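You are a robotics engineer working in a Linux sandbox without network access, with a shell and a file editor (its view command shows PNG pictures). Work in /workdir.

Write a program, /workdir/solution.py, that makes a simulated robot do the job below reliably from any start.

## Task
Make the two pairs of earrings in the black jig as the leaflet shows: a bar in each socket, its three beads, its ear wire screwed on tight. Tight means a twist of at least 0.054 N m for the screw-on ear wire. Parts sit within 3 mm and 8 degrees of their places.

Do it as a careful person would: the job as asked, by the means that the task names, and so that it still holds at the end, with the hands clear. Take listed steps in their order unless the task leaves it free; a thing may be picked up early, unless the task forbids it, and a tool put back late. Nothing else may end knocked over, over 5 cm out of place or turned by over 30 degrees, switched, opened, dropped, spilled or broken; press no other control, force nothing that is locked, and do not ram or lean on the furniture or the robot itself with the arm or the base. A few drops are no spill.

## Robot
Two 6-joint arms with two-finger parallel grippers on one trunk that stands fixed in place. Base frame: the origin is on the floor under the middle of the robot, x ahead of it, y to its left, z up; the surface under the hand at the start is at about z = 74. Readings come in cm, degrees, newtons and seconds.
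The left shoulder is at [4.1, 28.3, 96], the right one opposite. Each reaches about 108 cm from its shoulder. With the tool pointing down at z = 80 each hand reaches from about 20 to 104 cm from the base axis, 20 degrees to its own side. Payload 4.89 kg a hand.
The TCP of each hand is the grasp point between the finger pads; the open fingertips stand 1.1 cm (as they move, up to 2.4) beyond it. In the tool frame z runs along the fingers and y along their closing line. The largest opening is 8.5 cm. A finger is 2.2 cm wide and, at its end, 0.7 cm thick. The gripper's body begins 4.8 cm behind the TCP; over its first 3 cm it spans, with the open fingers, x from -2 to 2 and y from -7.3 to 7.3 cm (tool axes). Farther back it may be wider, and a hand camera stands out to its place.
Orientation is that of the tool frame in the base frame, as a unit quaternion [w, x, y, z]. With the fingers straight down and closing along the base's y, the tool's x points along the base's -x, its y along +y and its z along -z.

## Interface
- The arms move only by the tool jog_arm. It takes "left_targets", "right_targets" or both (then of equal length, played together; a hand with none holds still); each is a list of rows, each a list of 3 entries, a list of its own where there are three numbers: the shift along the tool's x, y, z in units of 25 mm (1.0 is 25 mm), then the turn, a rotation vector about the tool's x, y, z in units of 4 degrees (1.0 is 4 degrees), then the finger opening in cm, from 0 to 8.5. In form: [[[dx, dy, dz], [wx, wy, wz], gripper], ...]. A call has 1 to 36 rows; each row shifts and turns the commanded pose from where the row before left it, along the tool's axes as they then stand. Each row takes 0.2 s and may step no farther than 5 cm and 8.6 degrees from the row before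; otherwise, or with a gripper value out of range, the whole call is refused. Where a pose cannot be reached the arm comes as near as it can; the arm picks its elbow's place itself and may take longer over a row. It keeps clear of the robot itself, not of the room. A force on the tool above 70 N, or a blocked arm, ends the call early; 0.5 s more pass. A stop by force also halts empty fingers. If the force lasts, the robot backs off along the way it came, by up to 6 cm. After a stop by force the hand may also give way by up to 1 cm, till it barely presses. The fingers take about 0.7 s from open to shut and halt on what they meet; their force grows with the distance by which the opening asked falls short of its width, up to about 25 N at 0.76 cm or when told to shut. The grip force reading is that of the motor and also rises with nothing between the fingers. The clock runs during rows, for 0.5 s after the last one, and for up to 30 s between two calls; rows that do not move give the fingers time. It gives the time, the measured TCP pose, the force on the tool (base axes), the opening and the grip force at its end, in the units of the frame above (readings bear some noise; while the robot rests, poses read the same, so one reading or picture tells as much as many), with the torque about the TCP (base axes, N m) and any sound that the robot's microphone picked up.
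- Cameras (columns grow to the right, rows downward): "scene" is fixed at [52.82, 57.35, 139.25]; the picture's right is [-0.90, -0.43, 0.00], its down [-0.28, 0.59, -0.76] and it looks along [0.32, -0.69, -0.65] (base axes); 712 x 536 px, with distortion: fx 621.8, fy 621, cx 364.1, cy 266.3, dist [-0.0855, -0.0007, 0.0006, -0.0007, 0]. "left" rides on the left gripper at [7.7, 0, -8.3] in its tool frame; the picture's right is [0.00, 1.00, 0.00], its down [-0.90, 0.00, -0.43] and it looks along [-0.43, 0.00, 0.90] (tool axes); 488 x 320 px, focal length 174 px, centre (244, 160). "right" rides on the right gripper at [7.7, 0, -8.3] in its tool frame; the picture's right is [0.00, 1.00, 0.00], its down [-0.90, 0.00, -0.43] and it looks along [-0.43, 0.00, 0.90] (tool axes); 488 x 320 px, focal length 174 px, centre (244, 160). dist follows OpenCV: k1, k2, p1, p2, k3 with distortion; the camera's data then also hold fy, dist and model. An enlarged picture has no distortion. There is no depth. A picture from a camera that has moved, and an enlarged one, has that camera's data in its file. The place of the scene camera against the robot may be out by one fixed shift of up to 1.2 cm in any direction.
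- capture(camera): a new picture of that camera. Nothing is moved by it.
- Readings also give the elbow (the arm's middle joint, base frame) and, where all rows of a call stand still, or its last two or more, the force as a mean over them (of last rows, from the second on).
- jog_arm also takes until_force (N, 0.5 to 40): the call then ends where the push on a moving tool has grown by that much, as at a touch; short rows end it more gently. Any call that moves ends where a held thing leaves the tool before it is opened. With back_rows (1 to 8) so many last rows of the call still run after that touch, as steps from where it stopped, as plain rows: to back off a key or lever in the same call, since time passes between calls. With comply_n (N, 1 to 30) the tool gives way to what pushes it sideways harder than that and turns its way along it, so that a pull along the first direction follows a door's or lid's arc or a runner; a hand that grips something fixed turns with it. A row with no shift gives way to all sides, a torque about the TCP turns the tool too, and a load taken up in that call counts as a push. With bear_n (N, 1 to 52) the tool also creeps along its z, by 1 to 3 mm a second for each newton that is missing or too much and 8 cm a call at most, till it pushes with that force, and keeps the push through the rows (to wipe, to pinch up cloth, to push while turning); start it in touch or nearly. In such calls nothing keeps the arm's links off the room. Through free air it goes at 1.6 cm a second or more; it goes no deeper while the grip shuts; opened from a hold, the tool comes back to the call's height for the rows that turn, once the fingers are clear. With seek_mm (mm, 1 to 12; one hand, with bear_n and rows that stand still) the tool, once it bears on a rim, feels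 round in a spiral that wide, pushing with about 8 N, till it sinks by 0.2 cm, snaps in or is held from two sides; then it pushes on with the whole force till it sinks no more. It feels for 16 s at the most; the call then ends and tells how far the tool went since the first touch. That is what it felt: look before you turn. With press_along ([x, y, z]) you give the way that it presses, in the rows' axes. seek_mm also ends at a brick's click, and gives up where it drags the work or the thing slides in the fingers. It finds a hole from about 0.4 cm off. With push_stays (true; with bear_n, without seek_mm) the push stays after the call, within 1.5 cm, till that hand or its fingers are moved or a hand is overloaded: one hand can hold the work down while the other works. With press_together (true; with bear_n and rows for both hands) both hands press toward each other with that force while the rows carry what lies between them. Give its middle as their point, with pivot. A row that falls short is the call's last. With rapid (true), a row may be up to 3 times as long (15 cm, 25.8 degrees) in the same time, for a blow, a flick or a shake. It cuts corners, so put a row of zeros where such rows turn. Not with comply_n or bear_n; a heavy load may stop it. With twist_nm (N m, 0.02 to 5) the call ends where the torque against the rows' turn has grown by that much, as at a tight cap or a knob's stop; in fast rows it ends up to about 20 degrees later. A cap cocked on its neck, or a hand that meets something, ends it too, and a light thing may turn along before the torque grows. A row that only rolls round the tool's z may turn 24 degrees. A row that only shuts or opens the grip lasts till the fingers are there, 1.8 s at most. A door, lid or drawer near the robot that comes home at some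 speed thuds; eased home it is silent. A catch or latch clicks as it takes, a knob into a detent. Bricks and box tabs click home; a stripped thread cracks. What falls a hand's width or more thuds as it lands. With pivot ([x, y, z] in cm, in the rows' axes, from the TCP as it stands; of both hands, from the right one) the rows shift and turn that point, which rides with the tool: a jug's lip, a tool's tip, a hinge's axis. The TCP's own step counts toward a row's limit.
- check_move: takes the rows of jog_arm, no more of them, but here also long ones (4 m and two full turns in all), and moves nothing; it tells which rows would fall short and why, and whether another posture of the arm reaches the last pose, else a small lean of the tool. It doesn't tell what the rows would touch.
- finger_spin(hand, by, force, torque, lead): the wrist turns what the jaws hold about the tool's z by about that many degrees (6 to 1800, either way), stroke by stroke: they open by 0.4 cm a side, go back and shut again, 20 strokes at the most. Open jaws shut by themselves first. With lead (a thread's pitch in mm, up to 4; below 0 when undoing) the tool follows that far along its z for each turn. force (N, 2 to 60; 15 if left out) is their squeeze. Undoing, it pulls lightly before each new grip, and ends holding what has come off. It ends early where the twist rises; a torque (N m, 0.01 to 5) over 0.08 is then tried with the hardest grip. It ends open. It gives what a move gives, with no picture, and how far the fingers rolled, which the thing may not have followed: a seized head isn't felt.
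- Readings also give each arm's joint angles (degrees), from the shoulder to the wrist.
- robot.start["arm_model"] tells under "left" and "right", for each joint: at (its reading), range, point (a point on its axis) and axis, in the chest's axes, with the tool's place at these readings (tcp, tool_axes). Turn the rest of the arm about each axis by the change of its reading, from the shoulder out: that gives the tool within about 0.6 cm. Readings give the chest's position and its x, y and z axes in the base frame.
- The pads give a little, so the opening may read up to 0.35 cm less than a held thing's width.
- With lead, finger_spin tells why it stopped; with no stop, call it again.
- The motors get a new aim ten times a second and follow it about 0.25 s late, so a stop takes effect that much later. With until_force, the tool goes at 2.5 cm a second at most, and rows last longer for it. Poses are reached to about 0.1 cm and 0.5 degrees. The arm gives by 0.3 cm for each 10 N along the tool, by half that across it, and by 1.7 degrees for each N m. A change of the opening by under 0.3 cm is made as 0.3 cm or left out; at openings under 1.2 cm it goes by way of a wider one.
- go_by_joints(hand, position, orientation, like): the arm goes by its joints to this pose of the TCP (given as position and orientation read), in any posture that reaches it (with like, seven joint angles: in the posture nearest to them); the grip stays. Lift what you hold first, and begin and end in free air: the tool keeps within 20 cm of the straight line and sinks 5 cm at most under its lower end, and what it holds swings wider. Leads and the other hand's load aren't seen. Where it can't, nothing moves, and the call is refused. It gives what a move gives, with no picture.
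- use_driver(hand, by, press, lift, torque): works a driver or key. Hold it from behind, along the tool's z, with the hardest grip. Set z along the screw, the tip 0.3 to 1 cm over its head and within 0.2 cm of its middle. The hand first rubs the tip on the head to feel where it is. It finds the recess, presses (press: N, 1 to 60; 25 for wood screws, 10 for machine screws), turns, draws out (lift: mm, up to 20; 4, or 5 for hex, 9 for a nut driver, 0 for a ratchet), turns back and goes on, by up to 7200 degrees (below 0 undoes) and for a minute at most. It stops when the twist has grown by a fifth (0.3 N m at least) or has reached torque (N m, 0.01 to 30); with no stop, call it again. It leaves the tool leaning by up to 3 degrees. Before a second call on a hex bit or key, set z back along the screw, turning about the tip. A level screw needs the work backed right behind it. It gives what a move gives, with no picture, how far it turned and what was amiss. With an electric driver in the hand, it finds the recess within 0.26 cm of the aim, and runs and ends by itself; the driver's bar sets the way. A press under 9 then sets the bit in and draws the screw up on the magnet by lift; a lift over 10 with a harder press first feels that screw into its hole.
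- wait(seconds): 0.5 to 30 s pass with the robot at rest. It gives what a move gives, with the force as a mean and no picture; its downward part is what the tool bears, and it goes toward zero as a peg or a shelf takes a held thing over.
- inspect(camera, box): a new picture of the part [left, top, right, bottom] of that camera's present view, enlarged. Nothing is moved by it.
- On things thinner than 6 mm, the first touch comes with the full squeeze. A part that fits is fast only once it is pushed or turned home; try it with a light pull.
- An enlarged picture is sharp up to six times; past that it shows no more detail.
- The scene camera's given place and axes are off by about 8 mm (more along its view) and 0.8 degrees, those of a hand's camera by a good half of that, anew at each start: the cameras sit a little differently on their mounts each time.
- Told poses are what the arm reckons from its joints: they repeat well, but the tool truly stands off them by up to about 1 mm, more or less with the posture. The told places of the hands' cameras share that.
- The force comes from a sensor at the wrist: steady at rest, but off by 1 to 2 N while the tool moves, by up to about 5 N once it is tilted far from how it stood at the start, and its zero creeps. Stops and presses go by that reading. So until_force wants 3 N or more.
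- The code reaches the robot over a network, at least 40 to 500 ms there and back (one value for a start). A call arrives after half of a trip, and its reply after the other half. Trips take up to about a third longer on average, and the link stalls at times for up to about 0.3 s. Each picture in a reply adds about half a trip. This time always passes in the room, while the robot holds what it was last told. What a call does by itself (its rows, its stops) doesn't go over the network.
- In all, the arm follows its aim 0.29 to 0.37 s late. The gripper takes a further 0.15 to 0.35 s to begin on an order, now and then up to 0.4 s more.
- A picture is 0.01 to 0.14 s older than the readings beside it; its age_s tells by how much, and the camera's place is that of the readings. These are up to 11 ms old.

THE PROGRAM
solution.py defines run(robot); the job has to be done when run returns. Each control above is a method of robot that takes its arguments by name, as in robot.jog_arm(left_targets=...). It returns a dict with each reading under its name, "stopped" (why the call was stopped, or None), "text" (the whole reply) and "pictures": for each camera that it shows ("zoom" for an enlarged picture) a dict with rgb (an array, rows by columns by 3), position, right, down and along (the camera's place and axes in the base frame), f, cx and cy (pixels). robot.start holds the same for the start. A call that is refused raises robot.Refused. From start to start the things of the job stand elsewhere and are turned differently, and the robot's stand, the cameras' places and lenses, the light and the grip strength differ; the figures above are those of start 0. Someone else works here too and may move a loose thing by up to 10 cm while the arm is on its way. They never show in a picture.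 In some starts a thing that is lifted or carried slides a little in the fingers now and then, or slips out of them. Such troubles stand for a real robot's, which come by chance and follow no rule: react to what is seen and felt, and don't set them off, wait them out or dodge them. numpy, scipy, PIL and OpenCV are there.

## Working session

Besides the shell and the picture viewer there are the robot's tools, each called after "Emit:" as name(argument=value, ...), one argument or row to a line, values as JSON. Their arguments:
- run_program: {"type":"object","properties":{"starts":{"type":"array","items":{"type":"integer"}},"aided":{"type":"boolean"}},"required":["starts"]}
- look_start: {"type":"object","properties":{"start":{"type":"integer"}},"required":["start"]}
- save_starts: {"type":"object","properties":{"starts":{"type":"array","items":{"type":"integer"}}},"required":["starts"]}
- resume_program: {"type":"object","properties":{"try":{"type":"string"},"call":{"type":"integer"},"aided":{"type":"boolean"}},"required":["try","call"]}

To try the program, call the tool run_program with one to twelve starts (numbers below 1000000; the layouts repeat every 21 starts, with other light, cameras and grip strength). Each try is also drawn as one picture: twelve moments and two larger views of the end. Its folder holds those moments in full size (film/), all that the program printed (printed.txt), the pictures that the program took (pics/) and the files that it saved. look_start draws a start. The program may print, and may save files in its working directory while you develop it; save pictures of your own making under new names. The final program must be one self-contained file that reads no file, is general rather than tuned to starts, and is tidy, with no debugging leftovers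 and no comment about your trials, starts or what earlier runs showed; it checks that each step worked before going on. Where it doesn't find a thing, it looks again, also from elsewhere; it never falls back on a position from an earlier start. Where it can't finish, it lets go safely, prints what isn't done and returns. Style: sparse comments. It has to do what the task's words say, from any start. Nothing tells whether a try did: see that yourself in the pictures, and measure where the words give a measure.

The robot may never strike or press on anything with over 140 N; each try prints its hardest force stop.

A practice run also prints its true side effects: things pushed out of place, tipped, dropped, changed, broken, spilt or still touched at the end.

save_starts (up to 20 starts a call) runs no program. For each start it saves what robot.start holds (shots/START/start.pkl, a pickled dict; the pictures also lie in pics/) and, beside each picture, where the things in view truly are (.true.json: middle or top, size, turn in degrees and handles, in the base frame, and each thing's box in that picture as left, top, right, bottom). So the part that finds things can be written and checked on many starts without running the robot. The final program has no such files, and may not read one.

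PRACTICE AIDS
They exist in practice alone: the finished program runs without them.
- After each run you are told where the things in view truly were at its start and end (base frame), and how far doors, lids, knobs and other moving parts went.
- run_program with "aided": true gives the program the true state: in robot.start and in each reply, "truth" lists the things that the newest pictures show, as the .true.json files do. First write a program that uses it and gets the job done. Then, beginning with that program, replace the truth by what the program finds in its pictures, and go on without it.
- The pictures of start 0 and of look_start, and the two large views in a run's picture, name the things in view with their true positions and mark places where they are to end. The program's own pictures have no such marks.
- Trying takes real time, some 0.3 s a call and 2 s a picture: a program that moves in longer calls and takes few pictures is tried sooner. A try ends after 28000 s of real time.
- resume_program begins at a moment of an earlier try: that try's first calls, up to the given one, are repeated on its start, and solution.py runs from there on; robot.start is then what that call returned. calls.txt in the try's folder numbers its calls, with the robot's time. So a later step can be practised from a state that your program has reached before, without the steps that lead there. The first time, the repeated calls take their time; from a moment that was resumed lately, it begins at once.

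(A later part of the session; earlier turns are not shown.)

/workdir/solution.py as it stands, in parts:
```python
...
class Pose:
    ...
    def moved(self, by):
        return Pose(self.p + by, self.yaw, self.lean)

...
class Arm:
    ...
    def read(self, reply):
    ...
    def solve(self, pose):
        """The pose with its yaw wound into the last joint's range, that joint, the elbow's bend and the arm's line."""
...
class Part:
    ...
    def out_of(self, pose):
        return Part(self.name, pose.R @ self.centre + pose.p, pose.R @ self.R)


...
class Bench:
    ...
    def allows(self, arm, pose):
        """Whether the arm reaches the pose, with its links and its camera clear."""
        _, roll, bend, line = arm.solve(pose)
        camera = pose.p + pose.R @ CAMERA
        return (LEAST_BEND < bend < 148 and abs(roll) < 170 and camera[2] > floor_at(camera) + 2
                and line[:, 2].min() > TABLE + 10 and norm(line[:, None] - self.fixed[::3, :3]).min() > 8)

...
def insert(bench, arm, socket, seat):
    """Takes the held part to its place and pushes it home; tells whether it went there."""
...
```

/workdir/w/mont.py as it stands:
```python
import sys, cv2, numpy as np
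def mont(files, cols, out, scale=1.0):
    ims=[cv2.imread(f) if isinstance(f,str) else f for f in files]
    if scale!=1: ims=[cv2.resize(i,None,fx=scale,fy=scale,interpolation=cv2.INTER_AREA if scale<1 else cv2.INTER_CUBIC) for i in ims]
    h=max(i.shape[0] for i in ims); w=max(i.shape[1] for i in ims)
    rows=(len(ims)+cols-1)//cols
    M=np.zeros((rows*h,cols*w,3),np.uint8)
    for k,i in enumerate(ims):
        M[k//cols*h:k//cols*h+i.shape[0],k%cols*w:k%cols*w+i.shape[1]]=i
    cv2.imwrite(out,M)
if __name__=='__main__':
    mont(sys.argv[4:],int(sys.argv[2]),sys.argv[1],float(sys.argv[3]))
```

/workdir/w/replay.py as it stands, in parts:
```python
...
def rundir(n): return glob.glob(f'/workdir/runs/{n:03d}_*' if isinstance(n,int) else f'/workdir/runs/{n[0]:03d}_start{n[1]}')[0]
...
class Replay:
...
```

```bash
cd /workdir; cat src/i_handle.py src/j_screw.py src/k_run.py
```

```text
def near_turns(part):
    """The part's own turn, and those that a slight roll about its axis would give."""
    rolls = range(-20, 21, 10) if part.kind in (WIRE, BAR) else range(-18, 25, 6) if part.kind is BEAD else [0]
    return [part.R @ turn([0, 0, roll]) for roll in rolls]


def span(part):
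    """The middle and the width of a picture that shows the whole part."""
    return part.centre + part.R[:, 2] * {BAR: 1.5, WIRE: 1}.get(part.kind, 0), 8 if part.kind in (BAR, WIRE) else 5.5


def recheck(arm, part, turns=None, others=(), radius=.4, view=None):
    """Looks at a part where it should be; gives a score and the part as seen."""
    view = view or arm.inspect(*span(part))
    score, centre, R = fit_part(part.kind, [view], part.centre, radius, (.12, .12, .06), None, turns or near_turns(part), others, .06)
    note('  re', part.name, round(score, 2), centre - part.centre, round(angle(R[:, 2], part.R[:, 2])), part=(part.name, part.centre, part.R), found=(centre, R), quiet=True)  #DBG
    return score, Part(part.name, centre, R, True)


def holds(arm):
    return arm.opening > .55 * arm.load.kind.width


def review_load(arm):
    """Sees how the part lies in the fingers; tells whether it is there, and has not slid too far to be placed."""
    part = arm.load.out_of(arm.pose)
    cocks = (-10, 0, 10) if part.kind in (RONDELLE, BEAD) else (0,)
    others = [turn(arm.R @ [cock, pitch, 0]) @ R for cock, pitch, R in product(cocks, range(-32, 33, 8), near_turns(part))]
    score, seen = recheck(arm, part, others=others, radius=.9)
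    note('held', round(score, 2), seen.into(arm.pose).centre - arm.load.centre, np.degrees(seen.into(arm.pose).R[:2, 2] - arm.load.R[:2, 2]), quiet=True)  #DBG
    if score > .42:
        arm.load = seen.into(arm.pose)
    return score > .42 and norm(seen.centre - part.centre) < .2 and angle(seen.R[:, 2], part.R[:, 2]) < 17


def pick(bench, part, grasp):
    arm = grasp.arm
    bench.park(bench.other(arm))
    arm.grip = grasp.opening
    bench.travel(arm, grasp.pose.moved(hover_height(part) * UP))
    score, seen = recheck(arm, part)
    part.seen = False
    if score < .8 * part.kind.sure:
        raise Trouble(f'the {part.name} is not where it was')
    goal, part.centre = grasp.pose.moved(seen.centre - part.centre), seen.centre
    arm.go(goal.moved(1.4 * UP), settle=1)
    arm.trim(goal.p + 1.4 * UP)
    if arm.feel((goal.p[2] - arm.p[2]) * UP, step=.25):
        blocked = arm.p[2] > goal.p[2] + .3
        arm.shift((hover_height(part) if blocked else .12) * UP)
        if blocked:
            raise Trouble(f'a finger met something on its way to the {part.name}')
    arm.set_grip(0)
    note('grip', part.name, arm.name, arm.opening, arm.p - goal.p, quiet=True)  #DBG
    if not .7 * part.kind.width - .03 < arm.opening < part.kind.width + .22 or apart(arm.p, goal.p) > .3:
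        arm.set_grip(grasp.opening)
        arm.shift(hover_height(part) * UP)
        raise Trouble(f'the fingers did not close on the {part.name}')
    bench.loose.remove(part)
    arm.load = part.into(arm.pose)
    arm.load.centre[1] = 0
    arm.go(arm.pose.moved(hover_height(part) * UP))


def let_go(arm):
    """Opens, draws back along the fingers, and gives the part as it was left."""
    part, arm.load = arm.load.out_of(arm.pose), None
    arm.set_grip(part.kind.width + (1.6 if part.kind is WIRE else 1.3))
    back = arm.pose.moved(-1.5 * arm.R[:, 2])
    top = max(part.balls()[:, 2].max(), BAR_TIP if (abs(part.centre[:2]) < JIG_HALF).all() else TABLE)
    arm.go(back, arm.within_reach(back.at_height(max(back.p[2] + .5, top + FINGERTIP + .7))), settle=1)
    return part


def lay_down(bench, arm, tilt):
    pose = laying(bench, arm, arm.load, tilt)
    bench.travel(arm, pose.moved(2.5 * UP))
    arm.shift(-1.5 * UP)
    arm.feel(-1.5 * UP)
    bench.loose.append(let_go(arm))


def sight_target(bench, arm, socket):
    """A score, and how far from its due place this camera sees the socket or the top of its stack."""
    stack, mouth = bench.stacks[socket], np.array([0, SOCKETS[socket], 0])
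    if stack:
        score, seen = recheck(arm, stack[-1])
        return score, seen.centre - stack[-1].centre
    score, centre, _ = fit_shape(SOCKET, [arm.inspect(mouth, 5.5)], mouth, .4, [np.eye(3)], (.12, .12, .06), None, 8 * np.eye(3))
    note('  socket', round(score, 2), centre - mouth, quiet=True)  #DBG
    return score, centre - mouth


def push_home(arm, seat, way):
    """Lowers the held part gently, and more firmly once it is on the bar; tells whether it may be let go."""
    touched = arm.feel(-1.1 * UP, 4, .08)
    for force, step in ((6, .25), (14, .1)):
        short = arm.p[2] - seat.p[2]
        note('  push', touched, round(short, 2), arm.force, quiet=True)  #DBG
        if .3 < short < way - .35:
            touched = arm.feel(-(short + .8) * UP, force, step)
    short = arm.p[2] - seat.p[2]
    note('push', arm.load.name, touched, round(short, 2), (arm.p - seat.p)[:2], arm.force, quiet=touched and abs(short) < .2)  #DBG
    if not holds(arm):
        raise Trouble('the part left the fingers')
    if touched and abs(short) < min(way / 2, .3):
        return True
    if short > way - .35:
        return False
    place = arm.load.out_of(seat).centre
    return review_load(arm) and apart(arm.load.out_of(arm.pose).centre, place) < .3


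def insert(bench, arm, socket, seat):
    """Takes the held part to its place and pushes it home; tells whether it went there."""
    step = len(bench.stacks[socket])
    way = slide(step)
    for ahead, aside in ((0, 0), (1, 0), (-1, 0), (0, 1), (0, -1), (1.7, 0), (-1.7, 0)):
        if apart(arm.p, seat.p) < 1 and arm.p[2] < seat.p[2] + way + 1:
            arm.shift((seat.p[2] + way + .9 - arm.p[2]) * UP)
        else:
            bench.travel(arm, seat.moved((way + .9) * UP))
        found = review_load(arm) and placing(bench, arm, arm.load, socket, arm.pose.yaw)
        score, offset = sight_target(bench, arm, socket)
        bench.in_doubt = score < .4
        if bench.in_doubt or not found:
            return False
        seat = found[1].moved(offset)
        nudge = (.07 if step == 0 else .12) * (ahead * heading(seat.yaw) + aside * heading(seat.yaw + 90))
        start = seat.moved(nudge + (way + .3) * UP)
        if angle(start.R[:, 2], arm.R[:, 2]) > 4:
            arm.go(start.moved(.6 * UP))
        arm.go(start, settle=1)
        arm.trim(start.p)
        if push_home(arm, seat, way):
            part = let_go(arm)
            bench.stacks[socket].append(Part(part.name, place_of(step, socket), upright(part.R)))
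            return True
    arm.shift((seat.p[2] + way + .9 - arm.p[2]) * UP)
    bench.in_doubt = True
    return False


def confirm(bench, arm, socket):
    """Checks that the stack's top part sits in its place, from another side too if in doubt; else takes it off the list."""
    top = bench.stacks[socket][-1]
    askew = attitudes([10, 20], range(0, 360, 45), top.kind.spins[::2]) if top.kind is BAR else ()
    for yaw in (None, 0, 60, -60):
        view = arm.inspect(*span(top)) if yaw is None else bench.look(arm, *span(top), 17, yaw, 25, 10)
        if view:
            score, seen = recheck(arm, top, top.kind.standing, askew, view=view)
            if score > .78 * top.kind.sure and norm(seen.centre - top.centre) < .25 and seen.R[2, 2] > .99:
                top.R = upright(seen.R)
                return True
    bench.stacks[socket].pop()
    return False


def supply(bench, name, socket):
    """A loose part of that name, seen from close."""
    place = np.array([0, SOCKETS[socket], 0])
    for _ in range(8):
        if name not in [part.name for part in bench.loose]:
            survey(bench, place, thorough=True)
        choice = [part for part in bench.loose if part.name == name]
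        if not choice:
            break
        part = min(choice, key=lambda part: norm(part.centre - place - (0, 3 * place[1], 0)))
        if part.seen:
            return part
        found = examine(bench, part.centre, name)
        bench.loose.remove(part)
        if found:
            bench.loose = [other for other in bench.loose if apart(found.centre, other.centre) > .7] + [found]
        if not found or found.name != name:
            note('not there', name, part.centre)  #DBG
            survey(bench, part.centre)
    raise LookupError(f'no {name} is to be found')


def add_part(bench, socket):
    name, tried = STEPS[len(bench.stacks[socket])][0][socket], []
    for _ in range(8):
        part = supply(bench, name, socket)
        grasp = plan(bench, part, socket, tried)
        if grasp is None:
            raise LookupError(f'the {name} cannot be grasped')
        arm, tilt = grasp.arm, grasp.pose.lean @ heading(grasp.pose.yaw)
        note('plan', name, socket, arm.name, part.centre, f'lies {angle(part.R[:, 2], UP):.0f} tilt {tilt:.0f}', part.into(grasp.pose).centre, grasp.opening, f'{grasp.cost:.1f}', grasp.seat and (round(grasp.seat.yaw), round(norm(grasp.seat.lean))), 't', arm.reply['time_s'], quiet=bool(grasp.seat))  #DBG
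        try:
            pick(bench, part, grasp)
            if grasp.seat and insert(bench, arm, socket, grasp.seat):
                if confirm(bench, arm, socket):
                    return
                raise Trouble(f'the {name} did not stay in its place')
            note('LAY DOWN', name, socket)  #DBG
            lay_down(bench, arm, tilt)
            if bench.in_doubt:
                relocate(bench)
                bench.in_doubt = False
                if bench.stacks[socket] and not confirm(bench, arm, socket):
                    return
        except Trouble:
            note('TROUBLE', name, socket, _tb.format_exc().splitlines()[-1], arm.reply['stopped'], arm.opening)  #DBG
            tried.append(grasp.pose)
            if arm.load:
                arm.set_grip(0)
                if holds(arm):
                    lay_down(bench, arm, tilt)
            arm.load = None
            survey(bench, arm.p)
    raise LookupError(f'the {name} would not go into its place')


def bracing(socket, yaw=0):
    return leaning((0, SOCKETS[socket], STEPS[1][1]), (.2, 0, 1.8), yaw, 57)


def turning(socket, yaw, lean):
    return Pose.holding((0, SOCKETS[socket], STEPS[4][1]), (0, 0, FINGERTIP - .5), yaw, lean)


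def roles(bench, socket):
    """The arm that turns the ear wire, the lean that it needs to reach it, and the arm that holds the bar."""
    options = []
    for arm, lean in product(bench.arms, np.arange(0, 6, .5)):
        pose = turning(socket, bearing(-arm.base), lean * arm.outward(place_of(4, socket)))
        if arm.reaches(pose, LEAST_BEND) and bench.allows(bench.other(arm), bracing(socket)):
            options.append((lean - min(arm.solve(pose)[2], 40) / 100 + (arm.base[0] < bench.other(arm).base[0] - 30), arm, pose.lean))
    if not options:
        raise LookupError('the arms do not reach the earring')
    _, arm, lean = min(options, key=lambda option: option[0])
    return arm, lean, bench.other(arm)


def brace(bench, arm, socket):
    """Takes the first bead by its flats, since the socket alone would let the earring spin."""
    pose, bead = bracing(socket), bench.stacks[socket][1]
    arm.grip = 3
    bench.travel(arm, pose.moved([-3.5, 0, 1]))
    score, seen = recheck(arm, bead, BEAD.standing)
    if score < .35:
        raise Trouble('the first bead is not in its place')
    pose = arm.solve(pose.moved((seen.centre - bead.centre) * [0, .5, 0]))[0]
    arm.go(pose.moved([-1.5, 0, 0]), pose, settle=1)
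    arm.trim(pose.p)
    arm.set_grip(0)
    note('brace', arm.name, arm.opening, arm.force, arm.squeeze, round(bearing(seen.R[:, 0])), quiet=True)  #DBG
    if not 1.3 < arm.opening < 1.7:
        raise Trouble('the fingers did not close on the first bead')


def take_cap(bench, arm, socket, lean):
    """Brings the open fingers down round the ear wire's cap, with room in the wrist for half a turn."""
    wire = bench.stacks[socket][-1]

    def pose():
        yaw = bearing(wire.R[:, 0])
        level, roll, _, _ = arm.solve(turning(socket, yaw, lean))
        return turning(socket, level.yaw - roll + np.clip(wrap(roll - 97, 180) + 97, 25, 169), lean)

    arm.grip = 2.7
    bench.travel(arm, arm.within_reach(pose().moved(5 * UP)))
    score, seen = recheck(arm, wire, WIRE.standing)
    if score < .42:
        raise Trouble('the ear wire is not on its bar')
    wire.R = upright(seen.R)
    goal = pose()
    arm.go(arm.within_reach(goal.moved(3.4 * UP)), goal.moved(1.2 * UP), settle=1)
    arm.trim(goal.p + 1.2 * UP)
    if arm.feel(-1.2 * UP, step=.3):
        raise Trouble('a finger met the ear wire')


def rolling(arm, by, rate):
    count = int(abs(by) / rate) + 1
    return [((0, 0, 0), (0, 0, by / count), arm.grip)] * count


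def seated(arm, zero, twist):
    """Turns on in small steps; tells whether the ear wire stands up to that twist."""
    for _ in range(5):
        note('  twist', round(arm.twist - zero, 3), arm.opening, round(arm.pose.yaw), arm.reply['stopped'] and arm.reply['stopped'][:17], quiet=True)  #DBG
        if not arm.reply['stopped'] and arm.twist - zero > (twist if arm.opening < 1.3 else TIGHT):
            return True
        arm.jog(rolling(arm, 5.5, 3) + arm.still(2))
    return False


def screw(arm, quick_strokes):
    """Turns the ear wire in half turns, which keep its hook between the pads, till it is tight."""
    for stroke in range(22):
        zero, end = arm.twist, arm.pose.yaw - 180
        arm.set_grip(0)
        if not 1 < arm.opening < 1.5:
            raise Trouble('the fingers are not on the cap')
        twist = np.clip(.006 * arm.squeeze, 1.5 * TIGHT, 3 * TIGHT)
        while arm.pose.yaw > end + 4:
            ran = arm.jog(rolling(arm, arm.pose.yaw - end, 21 if stroke < quick_strokes else 6) + arm.still(2), twist_nm=twist)
            note('  stroke', stroke, ran, round(arm.twist - zero, 3), round(zero, 2), arm.opening, arm.force, quiet=True)  #DBG
            if (not ran or arm.twist - zero > twist) and seated(arm, zero, twist):
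                note('tight', stroke, round(end + 180 - arm.pose.yaw), round(arm.twist - zero, 3), arm.opening, 't', arm.reply['time_s'])  #DBG
                return
            if arm.opening > 1.5 or not arm.reaches(arm.pose, 0):
                raise Trouble('the cap slips in the fingers')
        arm.grip = 2.7
        if not arm.jog(arm.still() + rolling(arm, -180, 23) + arm.still(2)):
            raise Trouble('the hand was stopped while screwing')
    raise Trouble('the ear wire does not get tight')


def tighten(bench, socket, quick_strokes):
    arm, lean, helper = roles(bench, socket)
    wire = bench.stacks[socket][-1]
    if norm(arm.p - arm.home.p) > 1 and arm.p[2] < 11:
        bench.park(arm)
    hook = None
    try:
        brace(bench, helper, socket)
        take_cap(bench, arm, socket, lean)
        hook = bearing(wire.R[:, 0]) - arm.pose.yaw
        screw(arm, quick_strokes)
    finally:
        if arm.p[2] < 9:
            arm.set_grip(2.7)
            arm.go(arm.within_reach(arm.pose.moved(6 * UP)))
        if hook is not None:
            wire.R = turn([0, 0, arm.pose.yaw + hook])
            # Screwing has dragged the bar to the end of its play in the socket.
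            helper.go(helper.solve(bracing(socket, 7).moved(helper.p - bracing(socket).p))[0], settle=1)
        if apart(helper.p, wire.centre) < 3:
            helper.set_grip(3)
            helper.go(helper.pose.moved([-3.5, 0, 1]))
    return arm


def finish(bench, socket, quick_strokes):
    try:
        if confirm(bench, tighten(bench, socket, quick_strokes), socket):
            bench.tight.add(socket)
    except Trouble:
        note('TROUBLE tighten', socket, _tb.format_exc()[-120:])  #DBG
        relocate(bench)
        confirm(bench, bench.nearest_arm(np.zeros(3)), socket)


def withdraw(bench):
    """Lays down what is still held and takes both hands clear."""
    for arm in sorted(bench.arms, key=lambda arm: -arm.p[2]):
        try:
            if arm.load:
                lay_down(bench, arm, 0)
            bench.park(arm)
        except (Trouble, arm.robot.Refused):
            arm.set_grip(3)
            arm.shift(-8 * arm.R[:, 2], until_force=10)


def assemble(bench):
    """Takes the leaflet's steps in order, going back where a part is found to have left its place."""
    for _ in range(32):
        unfinished = [socket for socket in range(len(SOCKETS)) if socket not in bench.tight]
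        unfinished = [socket for socket in unfinished if socket in ONLY]  #DBG
        if not unfinished:
            return
        socket = min(unfinished, key=lambda socket: min(len(bench.stacks[socket]), len(STEPS) - 1))
        fresh = len(bench.stacks[socket]) < len(STEPS)
        if fresh:
            add_part(bench, socket)
        if len(bench.stacks[socket]) == len(STEPS):
            finish(bench, socket, FREE_STROKES if fresh else 0)
    raise LookupError('too many tries failed')


def undone(bench):
    for socket in range(len(SOCKETS)):
        if not bench or socket not in bench.tight:
            parts = [names[socket] for names, _ in STEPS[len(bench.stacks[socket]) if bench else 0:]]
            yield f'earring {socket + 1}: ' + ', '.join(parts + ['tightening'])


def run(robot):
    bench = None
    try:
        jig = find_jig(robot)
        bench = Bench([Arm(robot, name, jig) for name in ('left', 'right')])
        for arm in bench.arms:
            calibrate(bench, arm)
        survey(bench)
        note('survey', 'missing', missing(bench), 't', bench.arms[0].reply['time_s'])  #DBG
        assemble(bench)
    except (Trouble, LookupError, robot.Refused) as trouble:
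        note(_tb.format_exc()[-700:])  #DBG
        print(f'Stopped because {trouble}. Not done:', '; '.join(undone(bench)))
    if bench:
        withdraw(bench)
```

```bash
cd /workdir; cat w/lib.py w/t_plan.py w/ed.py; cat build.py; cat dev/wrap.py; ls runs | tail -20; ls w
```

```text
import pickle,sys,time,glob,json,os
sys.path.insert(0,'/workdir/w')
from mont import mont
for _f in sorted(glob.glob('/workdir/src/*.py')): exec(compile(open(_f).read(),_f,'exec'))
def note(*a,**k): pass
np.set_printoptions(precision=2,suppress=True,linewidth=200)
def rundir(n): return glob.glob(f'/workdir/runs/{n:03d}_*' if isinstance(n,int) else f'/workdir/runs/{n[0]:03d}_start{n[1]}')[0]
def dec(reply):
    d=dict(reply); d['pictures']={k:dict(p,rgb=cv2.imdecode(p['rgb'],1)) for k,p in reply['pictures'].items()}; return d
def load(n): return pickle.load(open(rundir(n)+'/log.pkl','rb'))
def tagged(n):
    "(tag args, tag kw, View, last pose reply) for each picture"
    cal={};tag=None;last=None;out=[]
    for name,kw,r in load(n):
        if name=='tag':
            tag=(r,kw)
            if 'origin' in kw: cal[r[1]]=(Frame(kw['origin'],kw['yaw']),kw['fix'])
        elif name in('inspect',):
            if kw['camera'] in cal:
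                v=View(dec(r)['pictures']['zoom'],*cal[kw['camera']]); v.frame=cal[kw['camera']][0]; v.truth=r.get('truth'); v.cam=kw['camera']; v.reply=last
                out.append((tag[0],tag[1],v))
        else: last=r
    return out
def bgr(v): return np.ascontiguousarray(v.rgb[...,::-1])
def groups(runs):
    "close looks grouped per spot"
    out=[]
    for n in runs:
        key=None
        for t,k,v in tagged(n):
            if t[0]!='close': continue
            if 'spot' not in k:
                nm=k['thing']['name']; k['spot']=(v.frame.local(k['thing']['centre']),1,'silver' if 'rond' in nm else nm.split()[1])
            kk=tuple(k['spot'][0])
            if kk!=key: out.append(dict(run=n,spot=k['spot'],thing=k['thing'],views=[])); key=kk
            out[-1]['views'].append(v)
    return out
def draw(shape,v,c,R,size=2.4,out=280,text=''):
    u0=v.pixel(c+R@(shape.points.max(0)+shape.points.min(0))/2); k=out/(size*v.scale(c))
    M=np.array([[k,0,out/2-k*u0[0]],[0,k,out/2-k*u0[1]]]); im=cv2.warpAffine(bgr(v),M,(out,out),flags=cv2.INTER_CUBIC)
    for u in shape.seen(v,c,R)[1]: cv2.circle(im,tuple(np.round((M@np.r_[u,1])*16).astype(int).tolist()),14,(0,255,0),-1,cv2.LINE_AA,4)
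    cv2.putText(im,text,(2,14),0,.5,(0,0,255),1); return im
class Stub:
    def __init__(s,start): s.start=start
_starts={}
def bench_of(n,st):
    if n not in _starts:
        _starts[n]=pickle.load(open(f'/workdir/shots/{n[1]%21}/start.pkl','rb'))
        f=rundir(n)+'/start.pkl'
        if not os.path.exists(f): pickle.dump({k:v for k,v in load(n)[0][2].items() if k!='pictures'},open(f,'wb'))
        _starts[n]=pickle.load(open(f,'rb'))
    P=lambda p:p and Part(p[0],np.array(p[1]),np.array(p[2]),p[3]); arms=[]
    for name,(o,yaw,fix,grip,ld) in zip(('left','right'),st['arms']):
        a=Arm(Stub(_starts[n]),name,Frame(o,yaw)); a.fix,a.grip,a.load=np.array(fix),grip,P(ld); arms.append(a)
    b=Bench(arms); b.loose=[P(p) for p in st['loose']]; b.stacks=[[P(p) for p in s] for s in st['stacks']]; b.tight=set(st['tight']); return b
def states(n):
    f=rundir(n)+'/states.pkl'
    if not os.path.exists(f): pickle.dump([l[1]['state'] for l in load(n) if l[0]=='tag' and 'state' in l[1]],open(f,'wb'))
    return pickle.load(open(f,'rb'))
exec(open('/workdir/w/lib.py').read())
for s in map(int,sys.argv[1:]):
    n=(32,s); st=states(n)[-1]; b=bench_of(n,st); k=st['socket']
    for p in b.loose:
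        t=time.time(); g=plan(b,p,k,[])
        print(s,'*' if p is b.loose[st['part']] else ' ',p.name,p.centre,'axis',p.R[:,2],'hook',p.R[:,0],'->',g and (g.arm.name,round(g.cost,1),round(g.pose.lean@heading(g.pose.yaw)),p.into(g.pose).centre,g.opening,bool(g.seat)),round(time.time()-t,1))
def sub(f,a,b,n=1):
    p='/workdir/src/'+f; s=open(p).read(); assert s.count(a)>=1,(f,a); open(p,'w').write(s.replace(a,b) if n==0 else s.replace(a,b,n))
import sys,glob,os
src=''.join(open(f).read() for f in sorted(glob.glob('/workdir/src/*.py')))
if len(sys.argv)==1:
    src=''.join(l for l in src.splitlines(True) if '#DBG' not in l)
else:
    src+='\nONLY = %s\n'%os.environ.get('ONLY','(0,1,2,3)')
for extra in sys.argv[1:]:
    src+=open(f'/workdir/dev/{extra}.py').read()
open('/workdir/solution.py','w').write(src)
compile(src,'solution.py','exec')
print(len(src.splitlines()),'lines')


import pickle as _pk, time as _tm, traceback as _tb
class _Rec:
    def __init__(s, robot):
        s.r, s.start, s.Refused, s.log = robot, robot.start, robot.Refused, []
        s.add('start', {}, robot.start)
    def add(s, name, kw, reply):
        d = dict(reply, real=_tm.time())
        d['pictures'] = {k: dict(p, rgb=cv2.imencode('.png', np.asarray(p['rgb']), [cv2.IMWRITE_PNG_COMPRESSION, 1])[1]) for k, p in (reply.get('pictures') or {}).items()}
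        s.log.append((name, kw, d))
    def tag(s, *a, **k):
        s.log.append(('tag', k, a))
    def __getattr__(s, name):
        def call(**kw):
            reply = getattr(s.r, name)(**kw)
            s.add(name, kw, reply)
            s.last = reply
            return reply
        return call
_NOTES = []
def note(*a, quiet=False, **k):
    text = ' '.join(str(x) for x in a)
    n = sum(l[0] != 'tag' for l in REC.log) - 1 if hasattr(REC, 'add') else REC.i - 1
    REC.tag(*[x if isinstance(x, (str, int, float, np.ndarray)) else str(x) for x in a], **k)
    _NOTES.append(f'{n} {text}')
    if not quiet or not hasattr(REC, 'add'): print(n, text)
_run = run
def run(robot):
    global REC
    np.set_printoptions(precision=2, suppress=True, linewidth=200)
    REC = _Rec(robot)
    t0 = _tm.time()
    try:
        _run(REC)
    except Exception:
        print(_tb.format_exc()[-1500:])
    finally:
        open('notes.txt', 'w').write('\n'.join(_NOTES) + '\n')
        _pk.dump(REC.log, open('log.pkl', 'wb'))
        print('calls', sum(l[0] != 'tag' for l in REC.log), 'real', round(_tm.time() - t0), 'cpu', round(_tm.process_time()))
026_start4
027_start0
027_start4
028_start0
028_start4
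029_start0
030_start0
031_start0
032_start1
032_start10
032_start11
032_start12
032_start13
032_start14
032_start19
032_start2
032_start3
032_start5
032_start6
032_start7
cal.py
cal2.py
cal4.pkl
calls.py
ed.py
geo.py
geo2.py
geo3.py
geo4.py
lib.py
m1.png
m2.png
mkres.py
mont.py
pc.py
pcs.py
replay.py
shapeopt.py
show.py
showfit.py
stat.py
states.py
t_col.py
t_ex.py
t_ex2.py
t_held.py
t_held2.py
t_held3.py
t_held4.py
t_jig.py
t_jig2.py
t_plan.py
truth.py
```

```bash
cd /workdir; time python3 w/t_plan.py 1 3 5 7 11 12 13 14 19; cat w/pcs.py w/showfit.py w/t_held3.py
```

```text
1   wire [-14.67 -18.1   -1.1 ] axis [1.   0.04 0.02] hook [ 0.05 -0.97 -0.25] -> ('right', np.float64(3.9), -36, array([-0.8 , -0.  ,  2.06]), 2.5, True) 0.2
1   wire [-11.63   4.11  -1.13] axis [0.24 0.97 0.02] hook [ 0.94 -0.22 -0.25] -> ('left', np.float64(7.0), -52, array([-0.8 , -0.  ,  2.18]), 1.7, True) 0.2
1 * wire [-15.62  17.44  -1.11] axis [-0.27  0.96  0.04] hook [ 0.93  0.27 -0.25] -> None 0.1
1   wire [-13.57   3.3   -1.14] axis [ 0.18 -0.98 -0.02] hook [-0.98 -0.18 -0.11] -> None 0.1
3   wire [-16.   -25.19  -1.2 ] axis [ 0.33  0.95 -0.02] hook [ 0.95 -0.33  0.  ] -> None 0.1
3   wire [-18.95  18.96  -1.92] axis [-0.15 -0.99  0.03] hook [-0.96  0.14 -0.26] -> None 0.1
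3 * wire [-16.32   3.7   -1.17] axis [0.   1.   0.03] hook [ 0.98  0.   -0.17] -> None 0.1
5   wire [-14.81 -24.95  -1.17] axis [0.31 0.95 0.02] hook [ 0.95 -0.31 -0.1 ] -> ('right', np.float64(5.4), -45, array([-0.8 ,  0.  ,  2.06]), 1.7, True) 0.2
5   wire [-14.8  -11.58  -1.13] axis [ 0.1  -0.99  0.01] hook [-0.98 -0.1  -0.15] -> ('right', np.float64(5.5), -36, array([-0.8 ,  0.  ,  2.06]), 1.7, True) 0.2
5 * wire [-18.5   16.33  -1.93] axis [-0.01 -1.   -0.02] hook [-0.98  0.01 -0.18] -> None 0.1
7   wire [ -0.21 -18.61  -1.08] axis [-0.98  0.2   0.05] hook [ 0.19  0.97 -0.16] -> ('right', np.float64(6.5), -52, array([-0.8 ,  0.  ,  2.18]), 2.5, True) 0.2
7   wire [-13.38  -6.87  -1.13] axis [ 0.03 -1.   -0.01] hook [-0.99 -0.03 -0.12] -> ('right', np.float64(4.3), -36, array([-0.8 ,  0.  ,  2.06]), 2.5, True) 0.2
7   wire [-12.11   4.48  -1.11] axis [-0.69 -0.73  0.03] hook [-0.71  0.66 -0.25] -> ('left', np.float64(4.3), -36, array([-0.8 , -0.  ,  2.06]), 2.5, True) 0.3
7 * wire [-15.75   7.18  -1.1 ] axis [0.1  0.99 0.04] hook [ 0.97 -0.09 -0.23] -> None 0.1
11 * wire [  1.28 -10.38  -1.1 ] axis [ 0.89  0.45 -0.01] hook [ 0.45 -0.88 -0.16] -> None 0.1
12   wire [ -2.72 -19.84  -1.11] axis [-0.8  0.6  0. ] hook [0.58 0.77 0.25] -> ('right', np.float64(5.2), -36, array([-0.8 ,  0.  ,  2.06]), 2.5, True) 0.1
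12   wire [ -9.32 -11.84  -1.1 ] axis [-0.05 -1.   -0.01] hook [-1.    0.05  0.07] -> ('right', np.float64(1.5), 0, array([-0.5 , -0.  ,  1.93]), 2.5, False) 0.1
12 * wire [ 7.37 28.11 -1.93] axis [-0.68  0.73  0.03] hook [ 0.7   0.66 -0.27] -> None 0.1
13   wire [-18.29  -5.96  -1.95] axis [ 0.38 -0.92  0.01] hook [-0.9  -0.37 -0.21] -> None 0.1
13   wire [-10.27  -6.12  -1.14] axis [-0.96 -0.27  0.05] hook [-0.27  0.96 -0.11] -> ('left', np.float64(4.5), -36, array([-0.8 ,  0.  ,  2.06]), 2.5, True) 0.2
13   wire [-10.29  -2.34  -1.13] axis [-0.88 -0.48 -0.  ] hook [-0.47  0.86 -0.18] -> ('left', np.float64(4.6), -36, array([-0.8 , -0.  ,  2.06]), 2.5, True) 0.3
13 * wire [-18.45   7.55  -1.8 ] axis [0.71 0.51 0.48] hook [ 0.53 -0.84  0.12] -> None 0.1
14 * wire [-15.53 -17.42  -1.11] axis [-0.02 -1.    0.  ] hook [-1.    0.02 -0.07] -> None 0.1
19   wire [  0.45 -18.09  -1.23] axis [-0. -0.  1.] hook [-0.  1.  0.] -> ('right', np.float64(1.7), 0, array([0.  , 0.  , 2.06]), 2.5, True) 0.1
19   wire [-8.3  -9.47 -1.11] axis [-0.89  0.44  0.06] hook [ 0.41  0.87 -0.28] -> ('right', np.float64(4.2), -36, array([-0.8 , -0.  ,  2.06]), 2.5, True) 0.2
19 * wire [-18.77  11.18  -1.93] axis [-0.06 -1.   -0.01] hook [-0.99  0.06 -0.16] -> None 0.1
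# pcs.py cols scale run_start:call ...
import sys,glob,cv2; sys.path.insert(0,'/workdir/w')
from mont import mont
ims=[]
for a in sys.argv[3:]:
    r,cs=a.split(':'); n,s=r.split('_'); d=f'/workdir/runs/{int(n):03d}_start{s}'
    calls=[int(l.split()[0]) for l in open(d+'/calls.txt') if l.split() and l.split()[-1] in('inspect','capture')]
    files=sorted(f for f in glob.glob(d+'/pics/*.png') if '/000_' not in f)
    m=dict(zip(calls,files))
    for c in map(int,cs.split(',')):
        c=min(m,key=lambda k:abs(k-c)); im=cv2.resize(cv2.imread(m[c]),(488,320)); cv2.putText(im,f's{s} {c}',(4,22),0,.8,(0,0,255),2); ims.append(im)
mont(ims,int(sys.argv[1]),'/workdir/w/m1.png',float(sys.argv[2]))
# showfit.py cols run_start:call,... : overlay expected (red) and found (green) of the 're' notes
exec(open('/workdir/w/lib.py').read())
ims=[]
for a in sys.argv[2:]:
    r,cs=a.split(':'); n=tuple(map(int,r.split('_'))); want=set(map(int,cs.split(','))); i=-1; cal={}; last=None
    for name,kw,d in load(n):
        if name!='tag':
            i+=1
            if name=='inspect': last=(i,kw,d)
        elif 'origin' in kw: cal[d[1]]=(Frame(kw['origin'],kw['yaw']),kw['fix'])
        elif 'found' in kw and last[0] in want:
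            v=View(dec(last[2])['pictures']['zoom'],*cal[last[1]['camera']]); nm,c,R=kw['part']; sh=KINDS[nm].shape; im=bgr(v)
            for (cc,RR),col in (((c,R),(0,0,255)),(kw['found'],(0,255,0))):
                for u in sh.seen(v,cc,RR)[1]: cv2.circle(im,tuple(np.round(u*16).astype(int).tolist()),14,col,-1,cv2.LINE_AA,4)
            im=cv2.resize(im,(488,320)); cv2.putText(im,f's{n[1]} {last[0]} {d[2]}',(4,22),0,.7,(0,0,255),2); ims.append(im)
mont(ims,int(sys.argv[1]),'/workdir/w/m1.png',.95)
exec(open('/workdir/w/lib.py').read())
def things(d):
    T=d.get('truth') or []
    return T['things'] if isinstance(T,dict) else T
rows=[]
for s in map(int,sys.argv[2:]):
    n=(int(sys.argv[1]),s); i=-1; cal={}; L=load(n); re=None; fresh=False
    for name,kw,d in L:
        if name!='tag':
            i+=1
            if name=='inspect': pic=(kw['camera'],d)
            elif name=='jog_arm': last=d
        elif 'origin' in kw: cal[d[1]]=Frame(kw['origin'],kw['yaw'])
        elif 'found' in kw: re=kw
        elif d[0]=='grip': fresh=True; grip=d
        elif d[0]=='held' and fresh:
            fresh=False; arm=pic[0]; J=cal[arm]; nm,c,R=re['part']
            if nm in('bar','wire'): continue
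            w,x,y,z=last[arm+'_orientation']; Rt=Rotation.from_quat([x,y,z,w]).as_matrix(); p=np.array(last[arm+'_position'])
            T=[t for t in things(pic[1]) if norm(np.array(t['centre'])-J.place(c))<1.2]
            e,f=Rt.T@(J.place(c)-p),Rt.T@(J.place(re['found'][0])-p)
            tr=Rt.T@(np.array(T[0]['centre'])-p) if T else np.full(3,np.nan)
            rows.append((s,i,nm,arm[0],e,f-e,tr-e,last[arm+'_opening'],T and T[0]['tilt'],round(angle(re['found'][1][:,2],UP))))
for r in rows:
    if norm(r[5])>.12 or not norm(r[6])<.17: print(*r)
for s in sorted({r[0] for r in rows}): print(s,*[(a,np.nanmedian([r[5] for r in rows if r[0]==s and r[3]==a],0),np.nanmedian([r[6] for r in rows if r[0]==s and r[3]==a],0)) for a in 'lr'])
real	0m4.622s
user	0m4.735s
sys	0m0.056s
```

View /workdir/start0/pics/000_scene.png

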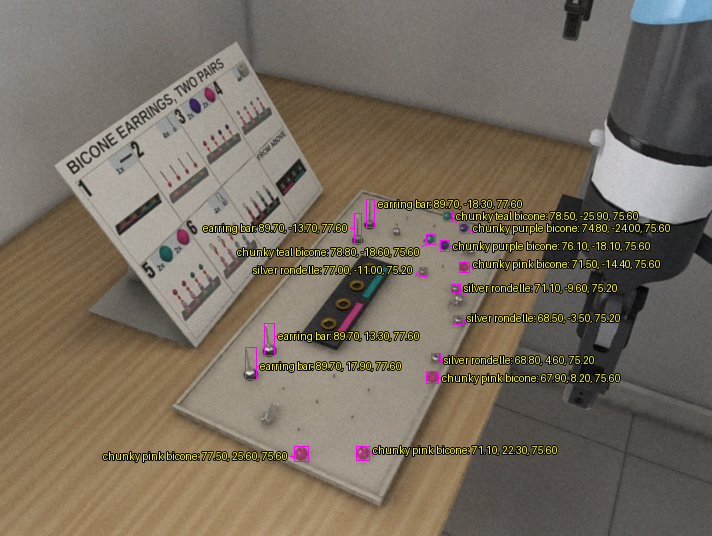

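```bash
cd /workdir; awk '$1>=300 && $1<=470' runs/032_start2/notes.txt | cut -c1-170 | head -120
```

```text
301   push True 2.33 [0.1 0.1 1.6]
302   push True 2.32 [0.5 0.3 2.4]
303 push rondelle False -0.57 [ 0.05 -0.05] [-0.6  0.8  7.8]
304   re rondelle 0.71 [-0.1  -0.01 -0.01] 7
304 held 0.71 [ 0.09 -0.04  0.02] [-6.33 -3.11]
307   re rondelle 0.31 [-0.29  0.16 -0.03] 0
309   re rondelle 0.26 [-0.51  0.1  -0.08] 0
311   re rondelle 0.32 [-0.26 -0.45 -0.08] 0
313   re rondelle 0.31 [-0.22  0.44 -0.08] 0
313 TROUBLE rondelle 1 <run_path>.Trouble: the rondelle did not stay in its place None 2.57
321   ex rondelle 0.68 [-3.88  2.96 -0.88] 91
321   ex wire 0.55 [-3.65  2.92 -1.12] 66
325   ex rondelle 0.64 [-3.82  2.94 -1.03] 92
325   ex wire 0.53 [-3.63  2.88 -1.42] 0
325 spot [-3.6  3.2] None None
330 spot [-11.5 -14.7] pink pink
352 plan rondelle 1 right [-18.92  -3.48  -2.09] lies 0 tilt 0 [0.   0.   2.18] 2.1 1.3 (15, 0) t 572.7
354   re rondelle 0.95 [-0.02 -0.01 -0.  ] 0
358 grip rondelle right 1.21 [-0.1  -0.02  0.01]
361   re rondelle 1.02 [0.03 0.03 0.01] 3
361 held 1.02 [-0.04  0.02 -0.01] [-3.01  0.56]
362   re pink 0.68 [0.09 0.04 0.01] 0
364   push False 2.06 [ 0.  -0.6  0.4]
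365   push True -0.05 [ 0.3 -1.1  1.8]
365 push rondelle True -0.05 [0.1  0.05] [ 0.3 -1.1  1.8]
368   re rondelle 0.6 [0.07 0.   0.01] 0
370   re rondelle 0.72 [0.08 0.02 0.01] 0
370 plan rondelle 2 right [-15.96 -16.83  -1.29] lies 0 tilt 0 [0.8  0.   2.18] 2.1 2.0 (15, 0) t 601.0
372   re rondelle 0.85 [-0.02  0.01 -0.  ] 0
375 grip rondelle right 1.25 [-0.01 -0.04 -0.06]
378   re rondelle 0.92 [0.31 0.04 0.05] 14
378 held 0.92 [-0.31 -0.05 -0.05] [ -4.38 -12.98]
379   re purple 0.65 [-0.03 -0.06 -0.  ] 0
379 LAY DOWN rondelle 2
388   ex rondelle 0.92 [-9.68  0.05 -1.29] 0
388 plan rondelle 2 right [-9.68  0.05 -1.29] lies 0 tilt 0 [0.   0.   2.18] 2.5 1.2 (15, 0) t 629.0
390   re rondelle 0.9 [ 0.03 -0.    0.  ] 0
395 grip rondelle right 1.17 [ 0.   -0.04  0.  ]
398   re rondelle 0.95 [0.09 0.02 0.02] 0
398 held 0.95 [-0.09 -0.01 -0.02] [-0.03  0.  ]
399   re purple 0.64 [-0.01 -0.06 -0.  ] 0
401   push False 2.06 [-0.1 -0.4  0.6]
402   push True -0.13 [-0.4 -0.8  2.1]
402 push rondelle True -0.13 [0.02 0.11] [-0.4 -0.8  2.1]
405   re rondelle 0.78 [-0.08 -0.02 -0.01] 0
418   ex rondelle 0.7 [-3.85  2.96 -0.91] 89
418   ex wire 0.55 [-3.83  2.91 -1.01] 70
422   ex rondelle 0.64 [-3.82  2.93 -1.04] 91
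422   ex wire 0.55 [-3.66  2.92 -1.36] 0
422 spot [-3.6  3.2] None None
462   ex rondelle 0.45 [-26.54  36.37  -2.14] 50
462   ex wire 0.38 [-27.11  36.32  -1.97] 80
462 spot [-28.   36.8] None None
466   ex rondelle 0.58 [-32.06  33.01  -2.09] 88
466   ex wire 0.3 [-32.04  33.31  -2.34] 0
466 spot [-31.7  33.1] None None
```

```bash
cd /workdir; awk '$1>=118 && $1<=130' runs/032_start19/notes.txt | cut -c1-190;  awk '$1>=386 && $1<=400' runs/032_start3/notes.txt | cut -c1-190
```

```text
119   re bar 0.77 [ 0.01 -0.02  0.  ] 0
124 grip bar left 0.2 [-0.07  0.   -0.07]
127   re bar 0.88 [0.05 0.08 0.01] 4
127 held 0.88 [-0.03  0.09 -0.  ] [4.39 0.53]
128   socket 0.51 [-0.03 -0.01 -0.  ]
128 LAY DOWN bar 1
389   ex pink 0.72 [-15.23   7.95  -0.88] 0
389 plan pink 0 left [-15.23   7.95  -0.88] lies 0 tilt 0 [ 0.8  -0.    1.78] 2.0 2.9 (-23, 0) t 577.8
391   re pink 0.79 [-0.01 -0.01 -0.  ] 0
394 grip pink left 1.48 [ 0.05 -0.01  0.01]
397   re pink 0.77 [0.08 0.08 0.01] 0
397 held 0.77 [-0.04  0.1  -0.01] [0.   0.03]
398   re rondelle 0.38 [-0.05  0.11 -0.01] 0
398 LAY DOWN pink 0
```

```bash
cd /workdir; python3 w/pcs.py 3 1 32_2:304,319,321,325 32_3:397,398
```

```text
(no output)
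```

View /workdir/w/m1.png

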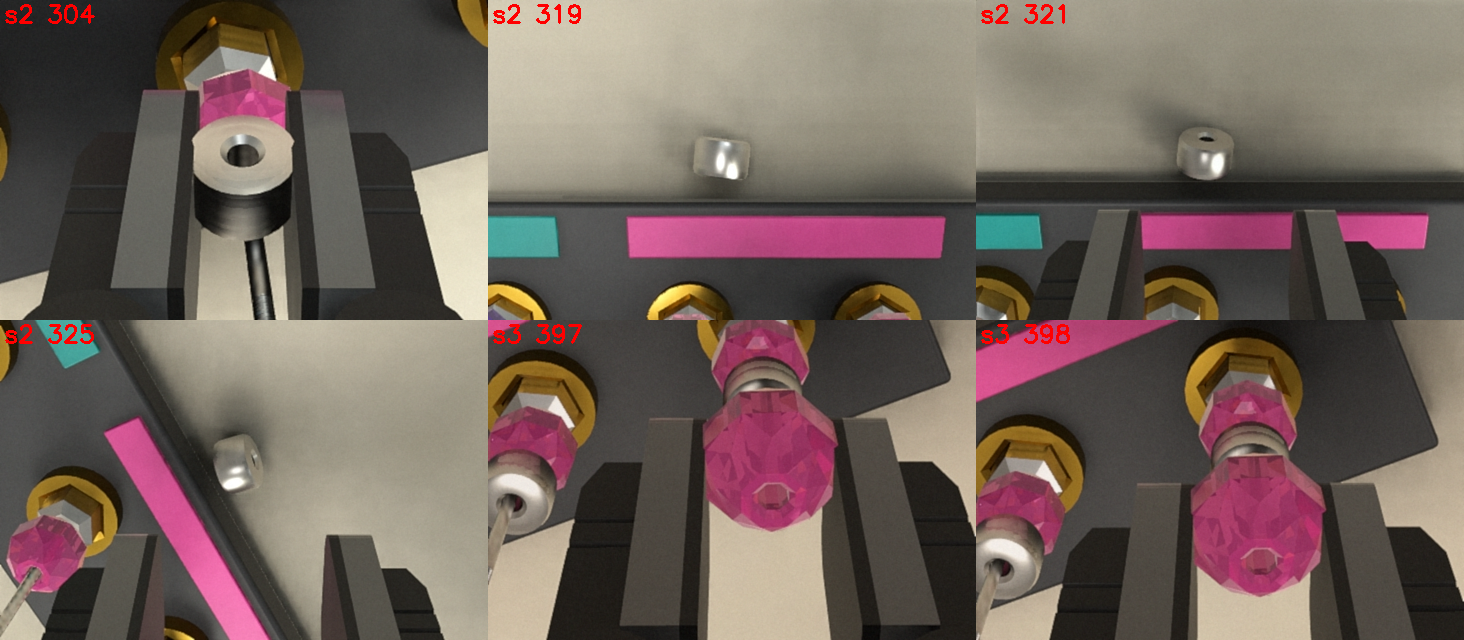

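```bash
cd /workdir; cat w/replay.py w/states.py; awk '$1>=112 && $1<=119' runs/032_start19/notes.txt | cut -c1-190; head -3 runs/032_start19/notes.txt
```

```text
import pickle,sys,glob,cv2,numpy as np,os
def rundir(n): return glob.glob(f'/workdir/runs/{n:03d}_*' if isinstance(n,int) else f'/workdir/runs/{n[0]:03d}_start{n[1]}')[0]
class End(BaseException): pass
class Replay:
    class Refused(Exception): pass
    def __init__(s,n):
        s.log=[l for l in pickle.load(open(rundir(n)+'/log.pkl','rb')) if l[0]!='tag']; s.i=1; s.start=s.dec(s.log[0][2])
    def dec(s,reply):
        d=dict(reply); d['pictures']={k:dict(p,rgb=cv2.imdecode(p['rgb'],1)) for k,p in reply['pictures'].items()}; return d
    def tag(s,*a,**k): pass
    def __getattr__(s,name):
        def call(**kw):
            if s.i>=len(s.log) or s.log[s.i][0]!=name: raise End(f'call {s.i} {name}')
            s.i+=1; s.last=s.dec(s.log[s.i-1][2]); return s.last
        return call
def replay(n,src=None):
    g={}; f=src or rundir(n)+'/solution.py'
    exec(compile(open(f).read(),f,'exec'),g); np.set_printoptions(precision=2,suppress=True,linewidth=200)
    r=Replay(n); g['REC']=r
    try: g.get('_run',g['run'])(r)
    except BaseException as e:
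        tb=e.__traceback__; fr=[]
        while tb: fr.append(tb.tb_frame); tb=tb.tb_next
        print('END',repr(e),r.i); return g,{f.f_code.co_name:f.f_locals for f in fr}
    return g,{}
import sys,pickle,io,contextlib; sys.path.insert(0,'/workdir/w')
import replay as rp
def state(b):
    P=lambda p:p and (p.name,p.centre.tolist(),p.R.tolist(),p.seen)
    return dict(arms=[(a.jig.origin.tolist(),float(a.jig.yaw),a.fix.tolist(),float(a.grip),P(a.load)) for a in b.arms],loose=[P(p) for p in b.loose],stacks=[[P(p) for p in s] for s in b.stacks],tight=sorted(b.tight))
for a in sys.argv[1:]:
    r=tuple(map(int,a.split('_'))); g={}; f=rp.rundir(r)+'/solution.py'
    exec(compile(open(f).read(),f,'exec'),g); R=rp.Replay(r); g['REC']=R; out=[]
    plan=g['plan']
    def spy(bench,part,socket,tried):
        out.append(dict(state(bench),call=R.i-1,part=bench.loose.index(part),socket=socket)); return plan(bench,part,socket,tried)
    g['plan']=spy
    with contextlib.redirect_stdout(io.StringIO()):
        try: g['_run'](R)
        except BaseException as e: pass
    pickle.dump(out,open(rp.rundir(r)+'/states.pkl','wb')); print(a,len(out),R.i,len(R.log),flush=True)
113   re bar 0.79 [-0.04  0.01 -0.  ] 0
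117   ex bar 0.74 [ 5.44 13.53 -1.15] 0
117 plan bar 1 left [ 5.44 13.53 -1.15] lies 0 tilt 6 [ 0.32 -0.01  4.76] 1.5 1.5 (-15, 6) t 157.1
119   re bar 0.77 [ 0.01 -0.02  0.  ] 0
18 cal left [ 84.21 -10.17  76.62] -0.21 [ 0.2  -0.36  0.29 -0.02  0.    0.13] 0.99
35 cal right [ 84.21 -10.25  76.47] 0.14 [-0.06  0.32  0.06 -0.06 -0.58 -0.76] 1.0
37 spot [  5.3 -33.7] purple purple
```

```bash
cd /workdir; cat > /tmp/a.py <<'E'
import sys,io,contextlib; sys.path.insert(0,'/workdir/w')
import replay as rp, numpy as np
np.set_printoptions(precision=2,suppress=True)
r=(32,19); g={}; f=rp.rundir(r)+'/solution.py'
exec(compile(open(f).read(),f,'exec'),g); R=rp.Replay(r); g['REC']=R
pl=g['placing']
def spy(bench,arm,held,socket,near_yaw=None):
    out=pl(bench,arm,held,socket,near_yaw)
    if near_yaw is not None and R.i>126:
        seat=g['place_of'](0,socket); lv=g['erecting'](held,seat,0); print(out,held.centre,held.R,lv.lean,file=sys.stderr)
        for yaw in np.arange(0,360,60)-g['bearing'](held.out_of(lv).R[:,0]):
            p=g['erecting'](held,seat,yaw); print(round(yaw),p.lean,arm.solve(p)[1:3],arm.solve(p.moved([0,0,1.45]))[2],bench.allows(arm,p),file=sys.stderr)
        raise SystemExit
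    return out
g['placing']=spy
with contextlib.redirect_stdout(io.StringIO()): g['_run'](R)
E
python3 /tmp/a.py
```

```text
None [0.24 0.09 4.7 ] [[-0.97  0.23 -0.03]
 [ 0.23  0.97  0.01]
 [ 0.03  0.   -1.  ]] [1.9  0.68 0.  ]
-13 [2.   0.22 0.  ] (np.float64(10.929657050006265), np.float64(0.0)) 0.0 False
47 [0.81 1.85 0.  ] (np.float64(71.10700554583212), np.float64(0.0)) 0.0 False
107 [-1.19  1.63  0.  ] (np.float64(130.77295024773017), np.float64(0.0)) 0.0 False
167 [-2.   -0.22  0.  ] (np.float64(-169.76727914353873), np.float64(0.0)) 0.0 False
227 [-0.81 -1.85  0.  ] (np.float64(-109.9202703818496), np.float64(0.0)) 0.0 False
287 [ 1.19 -1.63  0.  ] (np.float64(-49.55650086248046), np.float64(7.116887390327911)) 0.0 False
```

```bash
cd /workdir; cat w/t_ex.py; cat w/t_ex2.py; grep -h " ex " runs/032_*/notes.txt | awk '{n=$3; s=$4; t=$NF; k=(t>20?"lying":"erect"); printf "%s %s %.2f\n", n,k,s}' | sort | awk '{a[$1" "$2]=a[$1" "$2]" "$3} END{for(k in a) print k, a[k]}' | grep -E "rondelle|wire|bar" | sed 's/ 0\./ ./g'
```

```text
exec(open('/workdir/w/lib.py').read())
G=groups([24,(25,11),(25,12),(25,13)])
for g in G:
    vs=g['views'][:2]; th=g['thing']; near=np.array(g['spot'][0],float); col=g['spot'][2]
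    out=[]
    for name in (['rondelle','bar','wire'] if col in('silver',None) else [col]):
        k=KINDS[name]; fl=float(floor_at(near))
        a=fit_part(k,vs,near,1.4 if k is not BEAD else .8,(9,9,.06),fl,k.standing,[],0)
        b=fit_shape(k.shape,vs,near,1.4 if k is not BEAD else .8,k.lying,(9,9,.06),fl,.15*np.eye(3))
        out.append(f'{name} {a[0]:.2f}/{b[0]:.2f}@{np.degrees(np.arccos(b[2][2,2])):.0f}')
    print(g['run'],len(g['views']),th and (th['name'][-14:],th['tilt']),*out)
exec(open('/workdir/w/lib.py').read())
G=groups([(25,11),(25,13)]); ims=[]
for g in G:
    if g['thing'] is not None: continue
    vs=g['views'][:2]; near=np.array(g['spot'][0],float); k=WIRE; fl=float(floor_at(near))
    s,c,R=fit_part(k,vs,near,1.4,(9,9,.06),fl,k.standing,k.lying,.09)
    print(g['run'],round(s,2),near,c,fl)
    if s<.72: ims+=[draw(k.shape,v,c,R,6,330,f'{s:.2f}') for v in vs]
mont(ims,4,'/workdir/w/m1.png')
rondelle lying  .23 .23 .26 .28 .29 .33 .36 .43 .45 .47 .47 .53 .54 .56 .56 .58 .58 .59 .59 .60 .60 .60 .60 .60 .61 .61 .61 .62 .62 .62 .62 .62 .63 .63 .63 .63 .64 .64 .64 .64 .64 .64 .64 .64 .65 .65 .66 .66 .67 .67 .67 .68 .68 .68 .68 .69 .69 .69 .69 .69 .69 .70 .70 .71
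wire lying  .27 .30 .35 .35 .38 .39 .42 .46 .55 .55 .66 .69 .71 .73 .74 .74 .74 .74 .75 .75 .75 .76 .77 .78 .78 .79 .79 .79 .80 .80 .80 .81 .81 .81 .82 .82 .82 .82 .83 .83 .83 .84 .84 .84 .84 .85 .85 .85 .86 .86 .87 .87 .87 .89 .90 .92 .92
bar erect  .11 .16 .70 .72 .72 .72 .72 .73 .73 .73 .74 .74 .74 .74 .75 .75 .75 .75 .75 .75 .75 .75 .75 .75 .75 .75 .76 .76 .76 .76 .76 .76 .76 .77 .77 .77 .77 .77 .78 .78 .78 .79 .79 .79 .79 .80 .80 .80 .80 .81 .81 .81 .82 .82 .82 .83 .85 .86
rondelle erect  .09 .27 .47 .48 .49 .50 .52 .55 .56 .56 .56 .62 .77 .80 .81 .82 .83 .84 .84 .84 .85 .85 .86 .87 .87 .87 .87 .87 .88 .88 .88 .88 .88 .89 .89 .89 .89 .89 .89 .90 .90 .90 .90 .91 .91 .91 .91 .91 .91 .92 .92 .92 .92 .92 .93 .93 .93 .93 .93 .94 .95 .95 .96 .97 .99
wire erect  .07 .09 .13 .26 .27 .29 .30 .30 .32 .38 .52 .52 .53 .55 .56 .57 .58 .65 .72 .77
bar lying  .19 .36 .36 .40 .45 .51 .51 .52 .53
```

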